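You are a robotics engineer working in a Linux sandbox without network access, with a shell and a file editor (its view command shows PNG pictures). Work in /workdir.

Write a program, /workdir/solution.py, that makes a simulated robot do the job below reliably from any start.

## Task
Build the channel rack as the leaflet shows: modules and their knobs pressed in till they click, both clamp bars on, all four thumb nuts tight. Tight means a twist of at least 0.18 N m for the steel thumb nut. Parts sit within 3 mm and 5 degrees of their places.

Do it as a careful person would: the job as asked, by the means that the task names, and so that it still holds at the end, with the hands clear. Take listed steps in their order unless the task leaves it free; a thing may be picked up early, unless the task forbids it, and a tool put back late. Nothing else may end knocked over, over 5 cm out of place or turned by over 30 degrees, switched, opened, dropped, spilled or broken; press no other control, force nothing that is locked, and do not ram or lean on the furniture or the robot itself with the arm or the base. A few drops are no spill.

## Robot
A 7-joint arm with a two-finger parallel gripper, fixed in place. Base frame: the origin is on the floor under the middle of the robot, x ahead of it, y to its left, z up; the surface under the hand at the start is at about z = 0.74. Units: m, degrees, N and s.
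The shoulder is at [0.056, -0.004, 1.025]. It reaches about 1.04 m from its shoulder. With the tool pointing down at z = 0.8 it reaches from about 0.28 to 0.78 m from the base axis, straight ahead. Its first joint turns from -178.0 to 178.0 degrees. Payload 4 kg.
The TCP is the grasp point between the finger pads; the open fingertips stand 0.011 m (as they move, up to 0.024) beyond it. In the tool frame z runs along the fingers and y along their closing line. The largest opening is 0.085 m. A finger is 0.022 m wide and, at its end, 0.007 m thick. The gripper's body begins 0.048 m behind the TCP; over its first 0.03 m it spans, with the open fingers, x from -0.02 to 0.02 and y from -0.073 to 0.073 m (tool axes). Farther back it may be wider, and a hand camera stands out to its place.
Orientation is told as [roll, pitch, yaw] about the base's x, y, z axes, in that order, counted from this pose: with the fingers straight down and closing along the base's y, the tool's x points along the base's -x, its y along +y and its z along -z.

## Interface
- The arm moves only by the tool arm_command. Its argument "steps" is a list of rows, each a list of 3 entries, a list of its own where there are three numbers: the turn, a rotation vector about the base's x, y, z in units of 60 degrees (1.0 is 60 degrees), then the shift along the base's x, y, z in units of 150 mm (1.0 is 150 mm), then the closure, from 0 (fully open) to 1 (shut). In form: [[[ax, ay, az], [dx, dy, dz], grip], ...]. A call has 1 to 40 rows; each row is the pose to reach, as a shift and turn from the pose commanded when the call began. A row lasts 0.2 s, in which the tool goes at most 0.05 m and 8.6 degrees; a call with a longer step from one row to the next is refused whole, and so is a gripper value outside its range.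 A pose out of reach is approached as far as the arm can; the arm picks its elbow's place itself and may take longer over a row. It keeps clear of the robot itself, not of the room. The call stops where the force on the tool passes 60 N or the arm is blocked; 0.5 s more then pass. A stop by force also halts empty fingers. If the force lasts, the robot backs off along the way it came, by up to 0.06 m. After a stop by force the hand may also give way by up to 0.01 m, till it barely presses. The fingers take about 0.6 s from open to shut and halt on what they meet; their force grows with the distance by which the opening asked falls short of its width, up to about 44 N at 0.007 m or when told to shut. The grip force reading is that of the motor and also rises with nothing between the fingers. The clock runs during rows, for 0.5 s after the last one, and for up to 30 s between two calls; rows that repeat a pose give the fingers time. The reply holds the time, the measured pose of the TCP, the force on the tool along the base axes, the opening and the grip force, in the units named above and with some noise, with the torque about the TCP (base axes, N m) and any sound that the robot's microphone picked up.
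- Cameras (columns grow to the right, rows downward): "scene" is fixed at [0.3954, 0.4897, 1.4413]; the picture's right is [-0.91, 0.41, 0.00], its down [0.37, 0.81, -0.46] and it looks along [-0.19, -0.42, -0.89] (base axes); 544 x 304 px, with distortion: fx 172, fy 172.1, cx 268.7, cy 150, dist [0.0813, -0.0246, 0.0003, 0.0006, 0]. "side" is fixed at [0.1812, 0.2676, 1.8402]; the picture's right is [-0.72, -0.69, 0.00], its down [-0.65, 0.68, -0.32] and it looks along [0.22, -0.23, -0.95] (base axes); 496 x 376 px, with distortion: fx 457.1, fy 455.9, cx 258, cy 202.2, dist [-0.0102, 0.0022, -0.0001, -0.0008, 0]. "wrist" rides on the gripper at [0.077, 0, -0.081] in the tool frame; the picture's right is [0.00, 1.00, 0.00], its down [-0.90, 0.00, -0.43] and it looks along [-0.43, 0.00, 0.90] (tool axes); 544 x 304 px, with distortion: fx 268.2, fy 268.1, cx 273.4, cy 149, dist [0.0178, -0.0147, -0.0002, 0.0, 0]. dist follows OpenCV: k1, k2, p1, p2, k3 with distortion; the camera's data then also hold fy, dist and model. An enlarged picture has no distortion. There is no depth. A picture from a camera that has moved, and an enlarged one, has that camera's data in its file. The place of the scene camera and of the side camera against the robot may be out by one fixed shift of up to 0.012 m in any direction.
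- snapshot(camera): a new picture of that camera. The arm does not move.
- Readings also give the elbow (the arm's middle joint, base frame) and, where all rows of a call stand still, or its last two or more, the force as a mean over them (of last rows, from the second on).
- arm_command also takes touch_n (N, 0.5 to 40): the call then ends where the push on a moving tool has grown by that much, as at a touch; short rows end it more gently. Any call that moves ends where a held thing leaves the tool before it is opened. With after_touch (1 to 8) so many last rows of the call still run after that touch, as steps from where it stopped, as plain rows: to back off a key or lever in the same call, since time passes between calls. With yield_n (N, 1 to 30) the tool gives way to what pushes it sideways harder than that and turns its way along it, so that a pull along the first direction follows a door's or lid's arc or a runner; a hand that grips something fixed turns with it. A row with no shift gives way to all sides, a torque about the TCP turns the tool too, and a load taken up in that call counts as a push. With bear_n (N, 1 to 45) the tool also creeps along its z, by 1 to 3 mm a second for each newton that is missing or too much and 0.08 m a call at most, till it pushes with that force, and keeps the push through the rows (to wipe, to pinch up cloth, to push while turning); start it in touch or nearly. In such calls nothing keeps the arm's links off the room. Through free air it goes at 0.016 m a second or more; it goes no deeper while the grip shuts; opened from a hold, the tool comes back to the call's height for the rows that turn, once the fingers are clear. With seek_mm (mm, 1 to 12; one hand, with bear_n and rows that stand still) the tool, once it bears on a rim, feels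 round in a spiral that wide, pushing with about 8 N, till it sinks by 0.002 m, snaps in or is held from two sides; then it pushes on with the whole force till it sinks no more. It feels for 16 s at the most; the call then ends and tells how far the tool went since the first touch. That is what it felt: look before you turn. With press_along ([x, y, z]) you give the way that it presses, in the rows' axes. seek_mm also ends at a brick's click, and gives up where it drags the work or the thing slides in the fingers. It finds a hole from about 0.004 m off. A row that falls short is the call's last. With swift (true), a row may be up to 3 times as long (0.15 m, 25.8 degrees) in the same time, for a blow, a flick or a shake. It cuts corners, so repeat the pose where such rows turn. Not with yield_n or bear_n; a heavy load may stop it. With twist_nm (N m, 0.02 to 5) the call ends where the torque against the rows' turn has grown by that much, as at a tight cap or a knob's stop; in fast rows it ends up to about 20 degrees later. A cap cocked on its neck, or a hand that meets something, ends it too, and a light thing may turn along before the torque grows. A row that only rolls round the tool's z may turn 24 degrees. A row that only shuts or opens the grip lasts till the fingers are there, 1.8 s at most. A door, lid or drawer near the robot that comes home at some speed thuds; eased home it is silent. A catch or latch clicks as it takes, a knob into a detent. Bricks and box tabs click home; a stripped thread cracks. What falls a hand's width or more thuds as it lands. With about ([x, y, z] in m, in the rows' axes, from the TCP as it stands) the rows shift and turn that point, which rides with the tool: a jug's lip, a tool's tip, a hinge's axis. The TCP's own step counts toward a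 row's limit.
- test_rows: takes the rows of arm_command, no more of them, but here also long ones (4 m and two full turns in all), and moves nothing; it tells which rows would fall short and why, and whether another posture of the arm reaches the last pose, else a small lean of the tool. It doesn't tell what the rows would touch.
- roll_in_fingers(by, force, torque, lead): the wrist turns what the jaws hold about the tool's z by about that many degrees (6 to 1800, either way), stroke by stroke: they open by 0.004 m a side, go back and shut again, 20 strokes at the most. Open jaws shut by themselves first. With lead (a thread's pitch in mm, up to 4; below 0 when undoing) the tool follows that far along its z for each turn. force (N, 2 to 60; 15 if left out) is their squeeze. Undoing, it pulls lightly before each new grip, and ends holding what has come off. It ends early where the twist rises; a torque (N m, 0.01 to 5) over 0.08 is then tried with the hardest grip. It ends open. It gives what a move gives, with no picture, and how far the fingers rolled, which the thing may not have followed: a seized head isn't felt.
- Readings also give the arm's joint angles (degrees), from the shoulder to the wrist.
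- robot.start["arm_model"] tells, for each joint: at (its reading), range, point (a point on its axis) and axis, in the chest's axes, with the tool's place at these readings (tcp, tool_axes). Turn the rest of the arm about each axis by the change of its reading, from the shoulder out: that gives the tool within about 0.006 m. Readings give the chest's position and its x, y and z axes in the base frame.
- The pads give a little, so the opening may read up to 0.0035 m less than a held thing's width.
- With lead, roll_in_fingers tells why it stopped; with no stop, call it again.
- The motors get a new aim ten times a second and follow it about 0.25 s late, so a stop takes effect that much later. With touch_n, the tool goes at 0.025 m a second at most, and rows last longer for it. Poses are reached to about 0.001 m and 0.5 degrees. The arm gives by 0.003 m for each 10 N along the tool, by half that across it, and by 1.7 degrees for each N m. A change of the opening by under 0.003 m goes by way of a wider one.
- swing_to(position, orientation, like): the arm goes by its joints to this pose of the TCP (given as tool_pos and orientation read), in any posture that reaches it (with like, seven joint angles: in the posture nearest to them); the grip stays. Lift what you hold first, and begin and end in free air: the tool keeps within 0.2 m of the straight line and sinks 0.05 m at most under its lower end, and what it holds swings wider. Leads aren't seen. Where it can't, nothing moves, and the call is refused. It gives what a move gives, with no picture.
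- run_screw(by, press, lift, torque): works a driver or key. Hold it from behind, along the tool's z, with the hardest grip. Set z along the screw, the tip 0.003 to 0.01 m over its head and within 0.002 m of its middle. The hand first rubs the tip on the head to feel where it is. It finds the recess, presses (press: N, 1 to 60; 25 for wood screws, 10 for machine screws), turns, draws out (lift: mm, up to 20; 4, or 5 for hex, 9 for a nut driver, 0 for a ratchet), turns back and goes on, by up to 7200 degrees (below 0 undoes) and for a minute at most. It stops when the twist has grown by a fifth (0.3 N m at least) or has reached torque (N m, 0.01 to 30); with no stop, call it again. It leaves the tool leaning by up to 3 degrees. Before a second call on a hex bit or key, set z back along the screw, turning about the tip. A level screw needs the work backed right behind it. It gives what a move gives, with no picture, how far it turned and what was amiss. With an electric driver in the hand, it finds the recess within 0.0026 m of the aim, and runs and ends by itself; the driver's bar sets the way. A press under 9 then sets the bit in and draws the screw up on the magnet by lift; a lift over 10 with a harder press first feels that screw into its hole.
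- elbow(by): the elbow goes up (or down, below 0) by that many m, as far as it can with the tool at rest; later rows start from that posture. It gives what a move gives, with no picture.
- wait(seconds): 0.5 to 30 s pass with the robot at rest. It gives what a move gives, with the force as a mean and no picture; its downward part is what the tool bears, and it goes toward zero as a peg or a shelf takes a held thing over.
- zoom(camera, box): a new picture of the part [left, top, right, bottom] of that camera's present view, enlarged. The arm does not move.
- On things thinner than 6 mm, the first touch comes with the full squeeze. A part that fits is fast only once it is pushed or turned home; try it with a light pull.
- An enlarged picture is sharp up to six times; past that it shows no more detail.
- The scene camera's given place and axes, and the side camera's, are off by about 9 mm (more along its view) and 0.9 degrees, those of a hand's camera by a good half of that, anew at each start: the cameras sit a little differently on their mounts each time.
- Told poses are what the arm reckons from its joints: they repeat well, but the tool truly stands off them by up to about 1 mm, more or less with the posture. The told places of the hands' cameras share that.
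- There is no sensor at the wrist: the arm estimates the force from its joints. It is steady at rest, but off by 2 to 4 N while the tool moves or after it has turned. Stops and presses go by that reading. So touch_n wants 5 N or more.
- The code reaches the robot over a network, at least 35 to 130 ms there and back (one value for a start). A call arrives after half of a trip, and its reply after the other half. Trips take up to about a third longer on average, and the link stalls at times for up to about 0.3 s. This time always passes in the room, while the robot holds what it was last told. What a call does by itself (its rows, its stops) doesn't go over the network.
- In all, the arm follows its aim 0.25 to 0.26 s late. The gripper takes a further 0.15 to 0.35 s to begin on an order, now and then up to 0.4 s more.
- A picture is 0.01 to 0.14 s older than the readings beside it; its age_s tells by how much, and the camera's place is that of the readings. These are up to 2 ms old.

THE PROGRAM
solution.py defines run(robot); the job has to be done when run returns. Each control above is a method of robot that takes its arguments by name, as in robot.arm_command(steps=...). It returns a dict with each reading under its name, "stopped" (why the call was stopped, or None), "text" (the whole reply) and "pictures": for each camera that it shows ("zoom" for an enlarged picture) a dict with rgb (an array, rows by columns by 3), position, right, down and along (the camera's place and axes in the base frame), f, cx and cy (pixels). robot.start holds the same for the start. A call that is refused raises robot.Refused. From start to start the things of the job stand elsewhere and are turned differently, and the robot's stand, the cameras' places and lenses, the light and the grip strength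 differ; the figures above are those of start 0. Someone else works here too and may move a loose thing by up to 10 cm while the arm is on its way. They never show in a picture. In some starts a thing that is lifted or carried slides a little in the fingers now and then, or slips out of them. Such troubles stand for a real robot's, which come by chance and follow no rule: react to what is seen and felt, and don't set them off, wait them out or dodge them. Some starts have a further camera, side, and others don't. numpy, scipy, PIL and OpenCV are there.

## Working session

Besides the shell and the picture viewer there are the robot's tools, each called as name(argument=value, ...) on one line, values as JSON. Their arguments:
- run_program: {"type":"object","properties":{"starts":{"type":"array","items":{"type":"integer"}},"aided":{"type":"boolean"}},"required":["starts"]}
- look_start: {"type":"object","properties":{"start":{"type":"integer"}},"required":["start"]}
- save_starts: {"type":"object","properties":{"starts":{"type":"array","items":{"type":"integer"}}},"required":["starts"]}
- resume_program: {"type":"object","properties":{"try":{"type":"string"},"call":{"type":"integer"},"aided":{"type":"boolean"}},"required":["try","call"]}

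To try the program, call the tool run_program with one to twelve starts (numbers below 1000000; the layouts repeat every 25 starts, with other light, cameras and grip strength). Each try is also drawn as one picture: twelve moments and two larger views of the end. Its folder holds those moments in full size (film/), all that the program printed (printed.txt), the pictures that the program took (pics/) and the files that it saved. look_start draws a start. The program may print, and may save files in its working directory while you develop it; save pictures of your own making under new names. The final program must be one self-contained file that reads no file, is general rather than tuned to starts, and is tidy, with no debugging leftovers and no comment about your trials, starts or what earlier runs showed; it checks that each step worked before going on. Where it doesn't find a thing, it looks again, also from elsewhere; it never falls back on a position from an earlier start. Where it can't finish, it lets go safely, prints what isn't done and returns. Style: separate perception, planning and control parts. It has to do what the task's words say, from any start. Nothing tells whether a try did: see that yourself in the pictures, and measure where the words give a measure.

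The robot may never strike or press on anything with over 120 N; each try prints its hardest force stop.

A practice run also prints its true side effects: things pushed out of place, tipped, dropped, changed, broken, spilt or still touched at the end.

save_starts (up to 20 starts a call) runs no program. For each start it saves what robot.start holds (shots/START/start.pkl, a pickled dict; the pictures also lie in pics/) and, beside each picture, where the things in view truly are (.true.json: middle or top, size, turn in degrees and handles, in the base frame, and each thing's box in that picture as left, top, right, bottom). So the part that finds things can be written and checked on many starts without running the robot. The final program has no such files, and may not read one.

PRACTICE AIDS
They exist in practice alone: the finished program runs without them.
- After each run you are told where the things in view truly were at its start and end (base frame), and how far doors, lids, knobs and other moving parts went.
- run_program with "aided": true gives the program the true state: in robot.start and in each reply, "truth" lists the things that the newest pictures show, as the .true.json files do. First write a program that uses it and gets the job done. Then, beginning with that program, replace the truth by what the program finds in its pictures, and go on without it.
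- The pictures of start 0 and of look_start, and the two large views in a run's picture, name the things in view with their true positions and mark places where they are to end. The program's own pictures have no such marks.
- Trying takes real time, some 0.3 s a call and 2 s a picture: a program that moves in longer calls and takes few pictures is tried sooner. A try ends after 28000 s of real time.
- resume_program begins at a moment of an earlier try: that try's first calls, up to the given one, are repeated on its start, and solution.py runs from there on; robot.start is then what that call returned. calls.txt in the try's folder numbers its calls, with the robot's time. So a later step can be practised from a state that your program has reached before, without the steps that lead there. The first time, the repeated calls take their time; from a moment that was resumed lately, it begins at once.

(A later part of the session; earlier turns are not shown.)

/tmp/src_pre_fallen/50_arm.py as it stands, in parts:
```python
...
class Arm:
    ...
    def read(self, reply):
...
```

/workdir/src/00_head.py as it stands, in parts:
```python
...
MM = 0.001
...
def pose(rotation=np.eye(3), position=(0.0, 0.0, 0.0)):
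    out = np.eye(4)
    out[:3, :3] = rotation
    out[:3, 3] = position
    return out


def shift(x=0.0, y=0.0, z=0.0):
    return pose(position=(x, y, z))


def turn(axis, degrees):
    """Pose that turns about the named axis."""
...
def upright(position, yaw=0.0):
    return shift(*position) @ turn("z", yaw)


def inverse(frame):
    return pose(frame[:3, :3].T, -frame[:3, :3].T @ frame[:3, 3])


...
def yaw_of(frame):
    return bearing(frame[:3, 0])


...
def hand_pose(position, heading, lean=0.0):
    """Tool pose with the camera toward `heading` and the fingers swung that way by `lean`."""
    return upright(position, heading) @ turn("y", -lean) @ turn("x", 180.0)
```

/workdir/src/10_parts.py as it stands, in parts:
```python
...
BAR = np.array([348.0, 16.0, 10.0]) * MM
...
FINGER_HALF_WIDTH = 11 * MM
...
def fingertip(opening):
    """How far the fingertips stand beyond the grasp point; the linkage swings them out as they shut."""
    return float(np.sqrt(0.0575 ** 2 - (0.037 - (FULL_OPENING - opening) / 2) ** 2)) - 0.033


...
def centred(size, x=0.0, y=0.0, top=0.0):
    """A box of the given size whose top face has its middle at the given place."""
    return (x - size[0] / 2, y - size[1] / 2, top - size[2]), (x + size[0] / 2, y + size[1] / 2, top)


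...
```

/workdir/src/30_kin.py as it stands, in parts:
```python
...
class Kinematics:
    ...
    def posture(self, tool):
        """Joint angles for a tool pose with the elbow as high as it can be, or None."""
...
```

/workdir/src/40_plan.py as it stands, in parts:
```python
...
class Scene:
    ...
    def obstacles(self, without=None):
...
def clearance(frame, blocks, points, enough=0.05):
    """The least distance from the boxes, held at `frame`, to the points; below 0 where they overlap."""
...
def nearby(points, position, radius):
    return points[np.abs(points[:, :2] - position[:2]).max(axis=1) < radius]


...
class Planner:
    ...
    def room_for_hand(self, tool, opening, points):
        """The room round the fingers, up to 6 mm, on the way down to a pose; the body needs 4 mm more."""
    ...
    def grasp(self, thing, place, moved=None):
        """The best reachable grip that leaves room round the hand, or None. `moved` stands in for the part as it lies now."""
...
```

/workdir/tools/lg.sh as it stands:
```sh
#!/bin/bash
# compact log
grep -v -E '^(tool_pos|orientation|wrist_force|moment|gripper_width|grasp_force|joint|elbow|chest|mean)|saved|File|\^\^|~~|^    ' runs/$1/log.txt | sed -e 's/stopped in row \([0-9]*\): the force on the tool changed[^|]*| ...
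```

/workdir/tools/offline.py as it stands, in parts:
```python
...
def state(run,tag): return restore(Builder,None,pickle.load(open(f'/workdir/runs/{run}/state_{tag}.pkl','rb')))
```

resume_program(try="034_start103", call=427, aided=true)

```text
start 103: the program ran to its end; ended at 1803 s after 183 calls; force stops 0; side effects: none; picture: runs/035_start103/film.png
truly, at the start (base frame, m): rack case middle [0.585, -0.144, 0.785], turned -89.0 degrees; clamp bar middle [0.419, -0.15, 0.761], turned -90.0 degrees; clamp bar middle [0.469, -0.15, 0.761], turned -90.0 degrees; white power module middle [0.653, -0.428, 0.781], turned -102.0 degrees; red preamp module middle [0.49, 0.382, 0.777], turned -63.0 degrees; yellow gate module middle [0.655, 0.361, 0.777], turned -96.0 degrees; blue equaliser module middle [0.478, 0.253, 0.781], turned -90.0 degrees; orange compressor module middle [0.668, 0.124, 0.781], turned -55.0 degrees; purple delay module middle [0.64, 0.253, 0.781], turned -90.0 degrees; green output module middle [0.453, 0.118, 0.781], turned -63.0 degrees; red knob middle [0.68, -0.528, 0.753], turned 179.0 degrees; yellow knob middle [0.361, -0.553, 0.749], turned 35.0 degrees; blue knob middle [0.395, -0.606, 0.749], turned 7.0 degrees; orange knob middle [0.467, -0.659, 0.749], turned 61.0 degrees; purple knob middle [0.467, -0.487, 0.753], turned -7.0 degrees; green knob middle [0.703, -0.182, 0.749], turned -91.0 degrees
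truly, at the end (base frame, m): rack case middle [0.585, -0.144, 0.785], turned -89.0 degrees; clamp bar middle [0.419, -0.15, 0.761], turned -90.0 degrees; clamp bar middle [0.501, -0.144, 0.745], turned -89.0 degrees; white power module middle [0.504, -0.487, 0.781], turned -2.0 degrees; red preamp module middle [0.701, 0.013, 0.777], turned -12.0 degrees; yellow gate module middle [0.655, 0.361, 0.777], turned -96.0 degrees; blue equaliser module middle [0.478, 0.253, 0.781], turned -90.0 degrees; orange compressor module middle [0.668, 0.124, 0.781], turned -55.0 degrees; purple delay module middle [0.64, 0.253, 0.781], turned -90.0 degrees; green output module middle [0.453, 0.118, 0.781], turned -63.0 degrees; red knob middle [0.464, -0.393, 0.753], turned -106.0 degrees; yellow knob middle [0.433, -0.444, 0.753], turned -154.0 degrees; blue knob middle [0.395, -0.606, 0.749], turned 7.0 degrees; orange knob middle [0.467, -0.659, 0.749], turned 61.0 degrees; purple knob middle [0.467, -0.487, 0.753], turned -7.0 degrees; green knob middle [0.703, -0.182, 0.749], turned -91.0 degrees
```

```bash
cd /workdir && tools/lg.sh 035_start103 170 | grep -v guesses | head -14; python3 - <<'E'
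exec(open('/workdir/tools/bench.py').read())
w=state('035_start103','bar0'); sc=w.scene; th=[t for t in sc.loose if t.fallen][0]; R=inverse(sc.rack); P=w.planner
points=nearby(sc.obstacles(th),th.pose[:3,3],.45); top=upright(th.pose[:3,3],yaw_of(th.pose))
for frame in (top,top@turn('z',180)):
    print([(int(way*1e3),round(clearance(frame@shift(BAR[0]/2+way),[centred((way,10*MM,8*MM),-way/2,top=6*MM)],points)*1e3,1)) for way in np.arange(8,50,5)*MM])
for d in (-18,-23,-28,-33): print(d,P.grasp(th,sc.rack,replace(th,pose=sc.rack@shift(d*MM)@R@th.pose)) is not None)
for aside,along,lean,heading in itertools.product((0,-4,4),(0,150),(35,50),(90,270)):
    tool=top@hand_pose((along*MM,aside*MM,0),heading,lean)@shift(FINGER_HALF_WIDTH,0,-fingertip(0)); r=P.room_for_hand(tool,0,points)
    if r>-.003: print(aside,along,lean,heading,round(r*1e3,1),w.kinematics.posture(tool) is not None,end='; ')
E
```

```text
[427 0s] pull [array([148., -97., -30., 180., -50., 90.]), array([120., -97., -30., 180., -50., 90.])]
[428 1143s] ODD cmd [-85.7, 47.5, -41.2, 123.1, 58.3, -16.4, 2.6]
[429 1145s] ODD elbow [-67.2, 39.8, -13.9, 123.8, 71.4, -34.3, -17.0]
[429 1145s] UNWIND [-67.2 39.8 -13.9 123.8 71.4 -34.3 -17. ]
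[430 1147s] ODD cmd [-69.0, 21.8, -15.6, 118.0, 103.3, -34.9, -59.1]
[432 1162s] ODD cmd [-99.8, 66.4, -69.8, 122.8, -56.4, -16.8, 126.8]
[433 1167s] ODD elbow [-86.1, 47.8, -41.7, 123.2, 57.4, -16.0, 3.5]
[434 1169s] ODD cmd [-78.3, 54.7, -29.7, 123.3, 51.0, -26.6, 13.8]
[435 1172s] ODD cmd [-77.3, 56.8, -27.9, 123.0, 50.2, -28.9, 15.9]
[435 1172s] pressing [-1.3 1.3 -0.3] [-0.08 -0.4 0.68 0.07 0.1 -0.22]
[436 1175s] ODD cmd [-73.2, 55.8, -25.2, 127.3, 44.3, -34.0, 19.8]
[436 1175s] pulled [ 0.3 0.2 -0.3]
[437 1178s] ODD cmd [-80.6, 44.8, -36.4, 127.8, 50.3, -22.4, 7.9]
[437 1178s] TROUBLE back bar there was no way to grasp it as it lay
[(8, 8.9), (13, 8.9), (18, 8.9), (23, 4.7), (28, 0.4), (33, -3.9), (38, -3.9), (43, -3.9), (48, -3.9)]
[(8, 4.3), (13, 4.3), (18, 4.3), (23, 4.3), (28, 4.2), (33, -0.8), (38, -3.6), (43, -3.6), (48, -3.6)]
-18 True
-23 True
-28 True
-33 True
0 0 35 90 -2.0 True; 0 150 35 90 -1.2 True; 0 150 50 90 1.3 True; -4 0 35 90 0.2 True; -4 150 35 90 1.0 True; -4 150 50 90 4.4 True; 4 0 35 90 -2.0 True; 4 150 35 90 -1.2 True; 4 150 50 90 -1.2 True; 
```

```bash
cd /workdir && ls && wc -l src/*.py && cat mk.sh && cat main.py && cat exp13.py
```

```text
__pycache__
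exp1.py
exp10.py
exp11.py
exp12.py
exp13.py
exp2.py
exp3.py
exp4.py
exp5.py
exp6.py
exp7.py
exp8.py
exp9.py
main.py
mk.sh
pics
runs
shots
solution.py
src
start0
tools
view
   105 src/00_head.py
   361 src/10_parts.py
   496 src/20_vision.py
   217 src/25_fallen.py
   115 src/30_kin.py
   507 src/40_plan.py
   167 src/50_arm.py
   416 src/60_job.py
   253 src/70_build.py
  2637 total
#!/bin/bash
# usage: mk.sh experiment.py [state.pkl]
cat src/*.py tools/hooks.py > solution.py
if [ -n "$2" ]; then python3 - "$2" >> solution.py <<'P'
import sys,base64,pickle
b=open(sys.argv[1],'rb').read(); print('STATE=pickle.loads(base64.b64decode(%r))'%base64.b64encode(b)); print('resume at call',pickle.loads(b)['calls'],file=sys.stderr)
P
fi
cat $1 >> solution.py; python3 -m py_compile solution.py


_run=run
def run(robot):
    try: _run(Tap(robot))
    except Exception as e: log(traceback.format_exc()); print(repr(e))


def run(robot):
  try:
    w=restore(Builder,Tap(robot),STATE); sc=w.scene; arm=w.arm; step=STEPS[13]
    def truth(): return [(np.round(np.array(t['centre'])*1e3).tolist(),t.get('yaw'),t.get('tilt')) for t in DEV.reply.get('truth',[]) if 'bar' in t['name']]
    for k in range(5):
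        c=[t for t in sc.loose if t.fallen]
        if not c: break
        if k==0: c[0].pose=squared_up(c[0].pose)
        save(w,f'bar{k}')
        try:
            w.pick(c[0],sc.place(step)); arm.rest(1.0); log('M',DEV.reply['moment'],arm.force); w.camera.take(HandCamera.WHOLE); log('TRUTH',truth())
            w.set_down(sc.place(step))
        except Trouble as e:
            log('TROUBLE',step,e); w.recover(step,e,1)
        log('TRUTH',truth())
    w.withdraw()
  except Exception as e:
    log(traceback.format_exc()); print(repr(e))
```

```bash
cd /workdir && cat src/60_job.py
```

```text
class Surveyor:
    """Gets about the table, looks at things and keeps the scene up to date."""

    # Place along the rack, distance, heading and slant of the views that calibrate the hand camera.
    CALIBRATION_VIEWS = ((0.0, 0.42, 0, 0), (-0.11, 0.22, 0, -5), (0.11, 0.22, 0, -5), (0.03, 0.27, 90, -20),
                         (0.0, 0.30, 150, 10), (0.0, 0.26, -40, 20), (0.0, 0.28, -90, -15), (0.0, 0.30, -140, -25))
    # Rounds of spots in the rack's frame to look at; each later round sees the table from elsewhere.
    ROUNDS = (((0.0, 0.15), (-0.38, 0.15), (-0.38, -0.02), (-0.38, -0.19), (0.0, -0.17), (0.38, -0.19), (0.38, -0.02),
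               (0.38, 0.17)),
              ((0.5, 0.25), (0.55, 0.06), (0.5, -0.12), (0.22, -0.24), (0.25, -0.08), (0.25, 0.1), (0.0, 0.08),
               (-0.25, 0.1), (-0.25, -0.08), (-0.22, -0.24), (-0.5, -0.12), (-0.55, 0.06), (-0.5, 0.25)))

    def __init__(self, robot):
        self.arm = Arm(robot)
        self.camera = HandCamera(self.arm)
        self.kinematics = self.arm.kinematics
        self.scene = self.planner = self.load = None

    def travel(self, goal):
        """Goes to the goal clear of everything. If the arm winds itself up on the way, it unwinds and goes on."""
        arm = self.arm
        for last in (False, True):
            rows = self.planner.route(arm.aim, arm.joints[6], goal, arm.opening, self.load)
            if rows is not None and arm.follow(rows):
                arm.settle()
                posture = self.kinematics.posture(goal)
                if posture is not None and posture[2] == 0.0 and abs(arm.joints[2]) > 20.0:
                    arm.lift_elbow()
                if last or self.kinematics.plain(arm.joints):
                    return
            elif rows is not None and arm.stopped:
                if self.load is None or self.holding():
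                    self.planner.cruise = min(self.planner.cruise + 0.04, 0.2)
                raise Trouble("the arm stopped on its way")
            if not last:
                self.unwind(goal)
        raise Trouble("the arm can't get there")

    def unwind(self, goal):
        """Rises clear of the table and takes the arm's plainest posture on the goal's side."""
        note("UNWIND", self.arm.joints)
        arm, recess = self.arm, self.planner.recess(goal)
        posture = self.kinematics.posture(recess)
        arm.move(self.kinematics.drawn_in(raised(arm.aim, max(self.scene.table + 0.24 - arm.aim[2, 3], 0.0))))
        if not arm.swing(recess, posture):
            for joints in self.planner.stages(arm.joints, posture, arm.opening, self.load):
                if not arm.swing(self.kinematics.forward(joints)[0], joints):
                    break
                note("stage", joints, arm.joints)

    def holding(self):
        return self.load is not None and abs(self.arm.opening - self.load.width) < 5 * MM

    def look_from(self, target, distance, headings, slants):
        """Brings the camera to bear on the target. Returns whether it got there."""
        tool = self.planner.view(target, distance, headings, slants, self.arm.opening)
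        if tool is not None:
            with contextlib.suppress(Trouble):
                self.travel(tool)
                return True
        return False

    def look_for_rack(self, near):
        """Looks down on a pose from high above anything on the table and fits the rack to the picture."""
        arm, free = self.arm, Planner(self.kinematics, None)
        tool = self.kinematics.drawn_in(viewing_pose(near[:3, 3], 0.5, yaw_of(near) + 90.0, 0.0))
        above = raised(arm.aim, tool[2, 3] - arm.aim[2, 3])
        rows = straight(arm.aim, above, free.SPEED, free.SPIN) + free.arc(above, tool, arm.joints[6], 1.0)
        arm.follow(spaced(arm.aim, [self.kinematics.drawn_in(row) for row in rows]))
        return find_rack(self.camera.take(HandCamera.WHOLE), rack_outline(), near)

    def find_rack(self):
        """Sweeps the table in front of the robot; what looks like the rack is looked at once more, squarely."""
        for azimuth in (-20.0, 10.0, -50.0, 40.0, -80.0):
            column = upright((*self.kinematics.column, TABLE_HEIGHT + RACK[2]), azimuth)
            fit = self.look_for_rack(column @ upright((0.52, 0.0, 0.0), -90.0))
            if fit.support > 0.5:
                fit = self.look_for_rack(upright((*fit.pose[:2, 3], column[2, 3]), yaw_of(fit.pose)))
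            note("rack?", fit.support, fit.seen, pv(fit.pose))
            if fit.support > 0.68 and fit.seen > 0.7:
                self.scene = Scene(upright((*fit.pose[:2, 3], column[2, 3]), yaw_of(fit.pose)))
                self.planner = Planner(self.kinematics, self.scene)
                return
        raise Trouble("the rack is not in sight")

    def calibrate(self):
        """Measures the rack from all round, which also shows how the camera sits on the hand."""
        views, fits = [], []
        for x, distance, heading, slant in self.CALIBRATION_VIEWS:
            rack, back = self.scene.rack, self.scene.back
            if not self.look_from(apply(rack, (x, 0, 0)), distance, (back + heading, back + 0.8 * heading),
                                  (slant, slant / 2, 0, 10, -10, -20, 20)):
                continue
            view = self.camera.frame(apply(rack, corners((-0.2, -0.1, 0), (0.2, 0.1, 0))))
            _, start = search([view], rack_outline(), rack, 25 * MM, np.arange(-3.0, 3.1))[0]
            fit = fit_pose([view], rack_outline(), start, (20, 20, 10, 1.5, 1.5, 3),
                           reaches=np.array([3, 2, 1.5, 0.8, 0.5, 0.35]) * MM)
            if fit.support > 0.7:
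                views.append(view)
                fits.append(fit)
                if len(fits) == 1:
                    self.scene.rack = upright(fit.pose[:3, 3], yaw_of(fit.pose))
        if len(fits) < 4:
            raise Trouble("too few good views of the rack")
        self.camera.correction, self.scene.rack, misfit = calibrate_hand_camera(views, fits)
        note("calibrated", len(fits), misfit * 100)

    def look_round(self, spots):
        """Pictures of the given spots."""
        scene, views = self.scene, []
        for x, y in spots:
            target = apply(scene.rack, (x, y, -0.05))
            azimuth = self.kinematics.azimuth(target)
            headings = (scene.back, scene.back + wrap(azimuth - scene.back) / 2, azimuth)
            if self.look_from(target, 0.45, headings, (0, 10, -10, 20, -20, 30, -30, 40)):
                views += [self.camera.take(box) for box in HandCamera.HALVES]
        return views

    def without_known(self, view, kind):
        """The view with what could be mistaken for a part of that kind masked: known parts and the leaflet's pictures."""
        view, scene = view.copy(), self.scene
        others = scene.loose + [thing for thing in scene.fitted.values() if thing.kind != "module"]
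        for thing in others:
            for hull in SOLIDS[thing.kind].hulls if kind != "module" or thing.kind == "module" else ():
                view.cover_hull(apply(thing.pose, hull.points + 1.5 * MM * np.sign(hull.points - hull.points.mean(axis=0))))
        if scene.leaflet is not None:
            view.cover(scene.leaflet, (-LEAFLET[0] / 2, 2 * HEIGHT[kind], 0.0), (LEAFLET[0] / 2, LEAFLET[1], 0.0))
        return view

    def without_rack(self, view):
        view = view.copy()
        view.cover(self.scene.rack, *centred(RACK))
        for thing in self.scene.fitted.values():
            for low, high in BLOCKS[thing.kind]:
                view.cover(thing.pose, low - MM, high + MM)
        return view

    def mask(self, view):
        """Masks the load, and those fitted parts that are not in the rack's outline."""
        if self.load:
            for low, high in BLOCKS[self.load.thing.kind]:
                view.cover(view.tool @ self.load.seat, low - 1.5 * MM, high + 1.5 * MM)
        for thing in self.scene.fitted.values():
            for low, high in {"module": BLOCKS["module"][2:3], "knob": ()}.get(thing.kind, BLOCKS[thing.kind]):
                view.cover(thing.pose, low - MM, high + MM)
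        return view

    def fit_rack(self, view):
        return fit_pose([self.mask(view)], self.scene.outline(), self.scene.rack, (2, 2, 0.5, 0.2, 0.2, 0.5))

    def check_colour(self, thing):
        """Looks aslant at a part whose colour glare has washed out."""
        azimuth = self.kinematics.azimuth(thing.pose[:3, 3])
        for heading, slant in ((0, 45), (70, 45), (-70, 45), (0, -40)):
            if not washed_out(thing.rgb):
                return
            if self.look_from(thing.pose[:3, 3], 0.32, azimuth + heading + np.array([0, 25, -25]), (slant, 0.75 * slant)):
                rgb, _ = paint([self.camera.frame(extent(thing.kind, thing.pose))], thing.pose, PAINT_SPOTS[thing.kind])
                note("colour", thing.kind, thing.rgb, rgb)
                thing.rgb = max(thing.rgb, rgb, key=chroma)

    def take_in(self, kind, views):
        """Adds those parts of a kind to the scene that the views show and that were not accounted for."""
        scene = self.scene
        wanted = scene.unaccounted(kind)
        if not wanted:
            return
        if kind == "bar":
            found = find_bars(views, scene.rack @ shift(0.0, -0.16, BAR_REST_HEIGHT - RACK[2]), 0.12,
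                              np.arange(-14.0, 14.1, 0.5))
        else:
            found = [replace(thing, pose=scene.standing(kind, thing.pose)) for thing in find_things(kind, views, scene.table)]
        found = [thing for thing in found
                 if all(apart(thing.pose, known.pose) > 15 * MM for known in scene.loose if known.kind == kind)]
        if any(wanted):
            if "orange" in wanted and all(colour_cost(thing.rgb, "orange") > 8.0 for thing in found):
                for thing in found:
                    self.check_colour(thing)
            found = name_colours(found, wanted)
        scene.loose += found[:len(wanted)]
        note("found", kind, len(found), "of", len(wanted))

    def explore(self):
        """Finds the rack, the furniture round it and all parts."""
        self.find_rack()
        self.calibrate()
        scene, views = self.scene, []
        for distance in (0.5, 0.43, 0.37):
            if scene.leaflet is None and self.look_from(apply(scene.rack, (0.0, 0.25, 0.05)), distance, [scene.back],
                                                        (30, 40, 20, 10)):
                scene.leaflet = find_leaflet(self.camera.take(HandCamera.WHOLE), scene.rack)
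        for spots in self.ROUNDS:
            views += [self.without_rack(view) for view in self.look_round(spots)]
            scene.trays, scene.room, scene.loose = find_trays(views, scene.rack), Room(views, scene.rack), []
            for kind in BLOCKS:
                self.take_in(kind, views)
            bars = [thing.pose for thing in scene.loose if thing.kind == "bar"]
            if len(bars) == 2:
                scene.rest = upright((*(bars[0] + bars[1])[:2, 3] / 2, scene.table), yaw_of(bars[0]))
            note("survey", len(scene.trays), len(scene.loose), scene.leaflet is not None)
            if len(scene.trays) == 2 and len(scene.loose) == len(STEPS):
                return

    def examine(self, kind, guess):
        """Looks closely at a pose from several sides. Returns the part that lies there, or None."""
        middle, views = apply(guess, SOLIDS[kind].middle), []
        azimuth, distance = self.kinematics.azimuth(middle), 0.21 + 0.4 * SOLIDS[kind].size.max()
        for heading, slant in ((80, 38), (0, 20), (0, -30), (-80, 38)):
            if self.look_from(middle, distance, azimuth + heading + np.array([0, 25, -25]), slant * np.array([1, 0.7, 0.4, 0])):
                views.append(self.without_known(self.camera.frame(extent(kind, guess, 25 * MM)), kind))
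        if len(views) < 2:
            return None
        fit = measure_tumbled(kind, views, self.scene.relief(), guess)
        note("examined", kind, len(views), f"- sup {fit.support:.2f} seen {fit.seen:.1f}", pv(fit.pose).round(), round(tilt_of(fit.pose)))
        if fit.support < 0.5 or fit.support * fit.seen < 0.37 * max(len(views), 3):
            return None
        thing = Thing(kind, fit.pose, paint(views, fit.pose, PAINT_SPOTS[kind])[0], fit.support, fallen=not self.scene.stands(kind, fit.pose))
        if not thing.fallen and (kind != "module" or tilt_of(fit.pose) < 3.0):
            thing.pose = self.scene.standing(kind, fit.pose)
        return thing

    def find_missing(self, kind, views, middles):
        """Finds the missing parts of a kind that the views show round the given points, however they lie."""
        scene, known = self.scene, len(self.scene.loose)
        self.take_in(kind, [self.without_rack(view) for view in views])
        for thing in scene.loose[known:]:
            scene.loose.remove(thing)
            seen = self.examine(kind, thing.pose)
            scene.loose.append(replace(seen, colour=thing.colour) if seen and seen.fallen else thing)
        if not scene.unaccounted(kind):
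            return
        views, relief = [self.without_known(view, kind) for view in views], scene.relief()
        guesses = []
        for middle in middles:
            near = [view for view in views if len(view.colours(shift(*middle), ring(0.08))) > 5]
            guesses += find_tumbled(near, SOLIDS[kind], relief, middle, 0.25) if near else []
        guesses = distinct([(score, frame @ shift(*SOLIDS[kind].middle)) for score, frame in guesses], 35 * MM)
        note("guesses", [(round(score, 2), pv(frame)[:3].round(), round(tilt_of(frame))) for score, frame in guesses[:5]])
        for score, frame in guesses[:5]:
            wanted = scene.unaccounted(kind)
            seen = self.examine(kind, frame @ shift(*-SOLIDS[kind].middle)) if wanted and score > 0.24 else None
            if seen and (seen.fallen or not any(wanted)):
                scene.loose.append(replace(seen, colour=wanted[0]))
            elif seen:
                scene.loose += name_colours([seen], wanted)

    def find_again(self, thing):
        """Looks for a part round the spot where it was last known to be."""
        self.scene.loose.remove(thing)
        target = np.r_[thing.pose[:2, 3], self.scene.table + HEIGHT[thing.kind]]
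        azimuth, views = self.kinematics.azimuth(target), []
        for distance, turns in ((0.33, (0, 30, -30)), (0.36, (70, 45, 20)), (0.36, (-70, -45, -20))):
            if self.look_from(target, distance, azimuth + np.array(turns), (10, 20, 0, -10, 30, 40)):
                views += [self.camera.take(box) for box in (HandCamera.WHOLE, HandCamera.MIDDLE)]
        if views:
            self.find_missing(thing.kind, views, [target])

    def locate(self, step):
        """The loose part for a step. If none is known, it looks over the whole table again."""
        scene, views = self.scene, []
        for spots in self.ROUNDS + (None,):
            things = [thing for thing in scene.loose if (thing.kind, thing.colour) == (step.kind, step.colour)]
            if things:
                return min(things, key=lambda thing: apart(thing.pose, scene.place(step)) + thing.fallen)
            if spots:
                views += self.look_round(spots)
                self.find_missing(step.kind, views, apply(scene.rack, [(x, y, -RACK[2]) for x, y in spots]))
        raise Impasse("it is nowhere to be seen")


class Handler(Surveyor):
    """Picks parts up, carries them and sets them down."""

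    # How far a standing part may differ from what is expected (mm and degrees), and the turns to search.
    LEEWAY = {"module": ((5, 5, 0.5, 0.7, 0.7, 4), np.arange(-6.0, 6.1, 2.0)),
              "knob": ((5, 5, 0.3, 0.01, 0.01, 0.01), (0.0,)),
              "nut": ((5, 5, 0.3, 0.01, 0.01, 0.01), (0.0,)),
              "bar": ((0.01, 5, 0.3, 0.01, 0.01, 1), (-1.0, 0.0, 1.0))}

    def look_closely(self, thing):
        """Measures a part from above it."""
        view = self.camera.frame(extent(thing.kind, thing.pose, 20 * MM))
        radius = (0.0, 3 * MM) if thing.kind == "bar" else 12 * MM
        fit = measure(outline_of(thing), view, thing.pose, radius, *self.LEEWAY[thing.kind])
        note("close look", thing, fit, thing.pose)
        if fit.support < 0.6:
            raise Mislaid("it is not where it was seen", thing)
        thing.pose = upright(fit.pose[:3, 3], yaw_of(fit.pose)) if tilt_of(fit.pose) < 3.0 else fit.pose

    def measure_bar(self, thing):
        """Measures a bar against the rack, in one picture that shows both its holes and the studs."""
        scene = self.scene
        middle = (thing.pose[:3, 3] + scene.rack[:3, 3]) / 2
        if not self.look_from(middle, 0.27, [scene.back], (0, 10, -10, -20, 20, -30)):
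            raise Trouble("there is no view of it")
        view = self.camera.frame(np.vstack([extent("bar", thing.pose, 25 * MM), apply(scene.rack, corners(*centred(RACK)))]))
        bar = measure(bar_outline, view, thing.pose, 10 * MM, (5, 5, 1, 0.01, 0.2, 2), np.arange(-2.0, 2.1, 0.5))
        rack = self.fit_rack(view)
        note("bar look", thing, bar, thing.pose)
        note("bar rack", None, rack, scene.rack)
        if bar.support < 0.7:
            raise Mislaid("it is not where it was seen", thing)
        seen = scene.rack @ inverse(rack.pose) @ bar.pose
        thing.pose = upright((*seen[:2, 3], thing.pose[2, 3]), yaw_of(seen))

    def pull_out(self, thing, place):
        """Draws a bar that lies in a gap out by its length, so that its end can be grasped."""
        arm, stops = self.arm, self.planner.pull(thing, place)
        note("pull", stops and [pv(inverse(self.scene.rack) @ stop).round() for stop in stops])
        if stops is not None:
            arm.prepare_opening(0.0)
            self.travel(raised(stops[0], Planner.HOVER))
            arm.move(raised(stops[0], 14 * MM), speed=0.06)
            if arm.feel(raised(stops[0], -8 * MM), 8.0, speed=0.012) < 12 * MM:
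                note("pressing", arm.force, pv(inverse(stops[0]) @ arm.pose))
                arm.move(stops[1] @ inverse(stops[0]) @ arm.aim, speed=0.015)
                note("pulled", arm.force)
            arm.move(raised(arm.aim, Planner.HOVER), speed=0.06)

    def hover(self, thing, place):
        """Chooses a grip and brings the open fingers over it. A standing part is measured once more from there."""
        if thing.kind == "bar" and not thing.fallen:
            self.measure_bar(thing)
        for _ in range(3):
            grip, before = self.planner.grasp(thing, place), thing.pose
            if grip is None:
                if thing.kind == "bar" and thing.fallen:
                    self.pull_out(thing, place)
                raise Mislaid("there was no way to grasp it as it lay", thing)
            self.arm.prepare_opening(grip.width + Planner.GAP)
            with self.planner.trying(grip.tool):
                self.travel(raised(grip.tool, Planner.HOVER))
            if not thing.fallen:
                self.look_closely(thing)
            if apart(before, thing.pose) < 5 * MM:
                break
        return replace(grip, tool=thing.pose @ inverse(before) @ grip.tool)

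    def pick(self, thing, place):
        """Takes the part between the fingers and lifts it. Returns the grip."""
        arm, grip = self.arm, self.hover(thing, place)
        arm.move(raised(grip.tool, (50 if thing.fallen else 26) * MM))
        with self.planner.trying(grip.tool):
            if arm.feel(grip.tool, 7.0) > 3 * MM:
                raise Mislaid("the fingers met something", thing)
            arm.set_opening(0.0)
            if arm.opening < grip.width - 3 * MM:
                raise Mislaid("the fingers missed it", thing)
            if arm.opening > grip.width + 1.2 * MM:
                raise Mislaid("the fingers caught something else", thing)
        x, _, z = apply(inverse(arm.pose), grip.tool[:3, 3])
        self.load = Load(thing, shift(x, 0.0, z) @ grip.seat, grip.width)
        note("gripped", thing, pv(self.load.seat), arm.opening, tilt_of(grip.tool @ turn("x", 180)))
        if not arm.move(raised(arm.aim, 25 * MM), speed=0.06):
            raise Trouble("it did not come along")
        return grip

    def check_load(self):
        """Measures how the part sits in the fingers. Returns how far any corner of it has shifted."""
        load = self.load
        if not self.holding():
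            raise Trouble("it has left the fingers")
        view = self.camera.frame(extent(load.thing.kind, self.arm.pose @ load.seat, 14 * MM))
        fit = measure_in_fingers(view, load.thing, load.seat)
        note("in hand", load.thing, fit, view.tool @ load.seat)
        if fit.support < (0.45 if load.thing.kind in ("knob", "bar") else 0.6):
            raise Trouble("it is not seen in the fingers")
        before, load.seat = load.seat, inverse(view.tool) @ fit.pose
        return np.linalg.norm(extent(load.thing.kind, before) - extent(load.thing.kind, load.seat), axis=1).max()

    def lower(self, goal, force, speed=0.025):
        """Brings the load toward the goal till it meets that force. Returns how far above the goal it ended."""
        left = self.arm.feel(goal @ inverse(self.load.seat), force, speed)
        if not self.holding():
            raise Trouble("it has left the fingers")
        return left

    def let_go(self):
        """Opens the fingers a little and draws them away: straight up, or first backward from a part that may settle."""
        load, self.load = self.load, None
        load.thing.pose = self.arm.pose @ load.seat
        self.arm.set_opening(load.width + 9 * MM)
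        if load.thing.fallen:
            self.arm.move(self.arm.aim @ shift(z=-25 * MM), speed=0.04)
        self.arm.move(raised(self.arm.aim, Planner.HOVER))

    def set_down(self, home):
        """Stands the load on a free spot where it can be taken with a better grip, or else where it came from."""
        thing = self.load.thing
        place = None if thing.kind == "bar" and not thing.fallen else self.planner.resting_place(self.load, home)
        note("resting place", None if place is None else pv(place))
        if place is None:
            place = thing.pose
            if thing.fallen:
                self.planner.failed_grips.append(place @ inverse(self.load.seat))
        self.travel(raised(place, 25 * MM) @ inverse(self.load.seat))
        if not thing.fallen:
            with contextlib.suppress(Trouble):
                self.check_load()
        self.arm.move(raised(place, 12 * MM) @ inverse(self.load.seat), speed=0.05)
        self.lower(raised(place, -12 * MM), 6.0, speed=0.012)
        self.let_go()
        note("set down", thing, pv(thing.pose))
        if thing.fallen:
            self.find_again(thing)
        else:
            thing.pose = self.scene.standing(thing.kind, thing.pose)

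    def back_off(self):
        """Draws the hand straight up from whatever it was doing; empty fingers open first."""
        arm = self.arm
        if not self.holding():
            arm.set_opening(min(arm.opening + 9 * MM, FULL_OPENING))
        height = self.scene.table + 0.19 - arm.aim[2, 3]
        if height > 0.0:
            arm.move(raised(arm.aim, min(height, Planner.HOVER)), speed=0.06)
```

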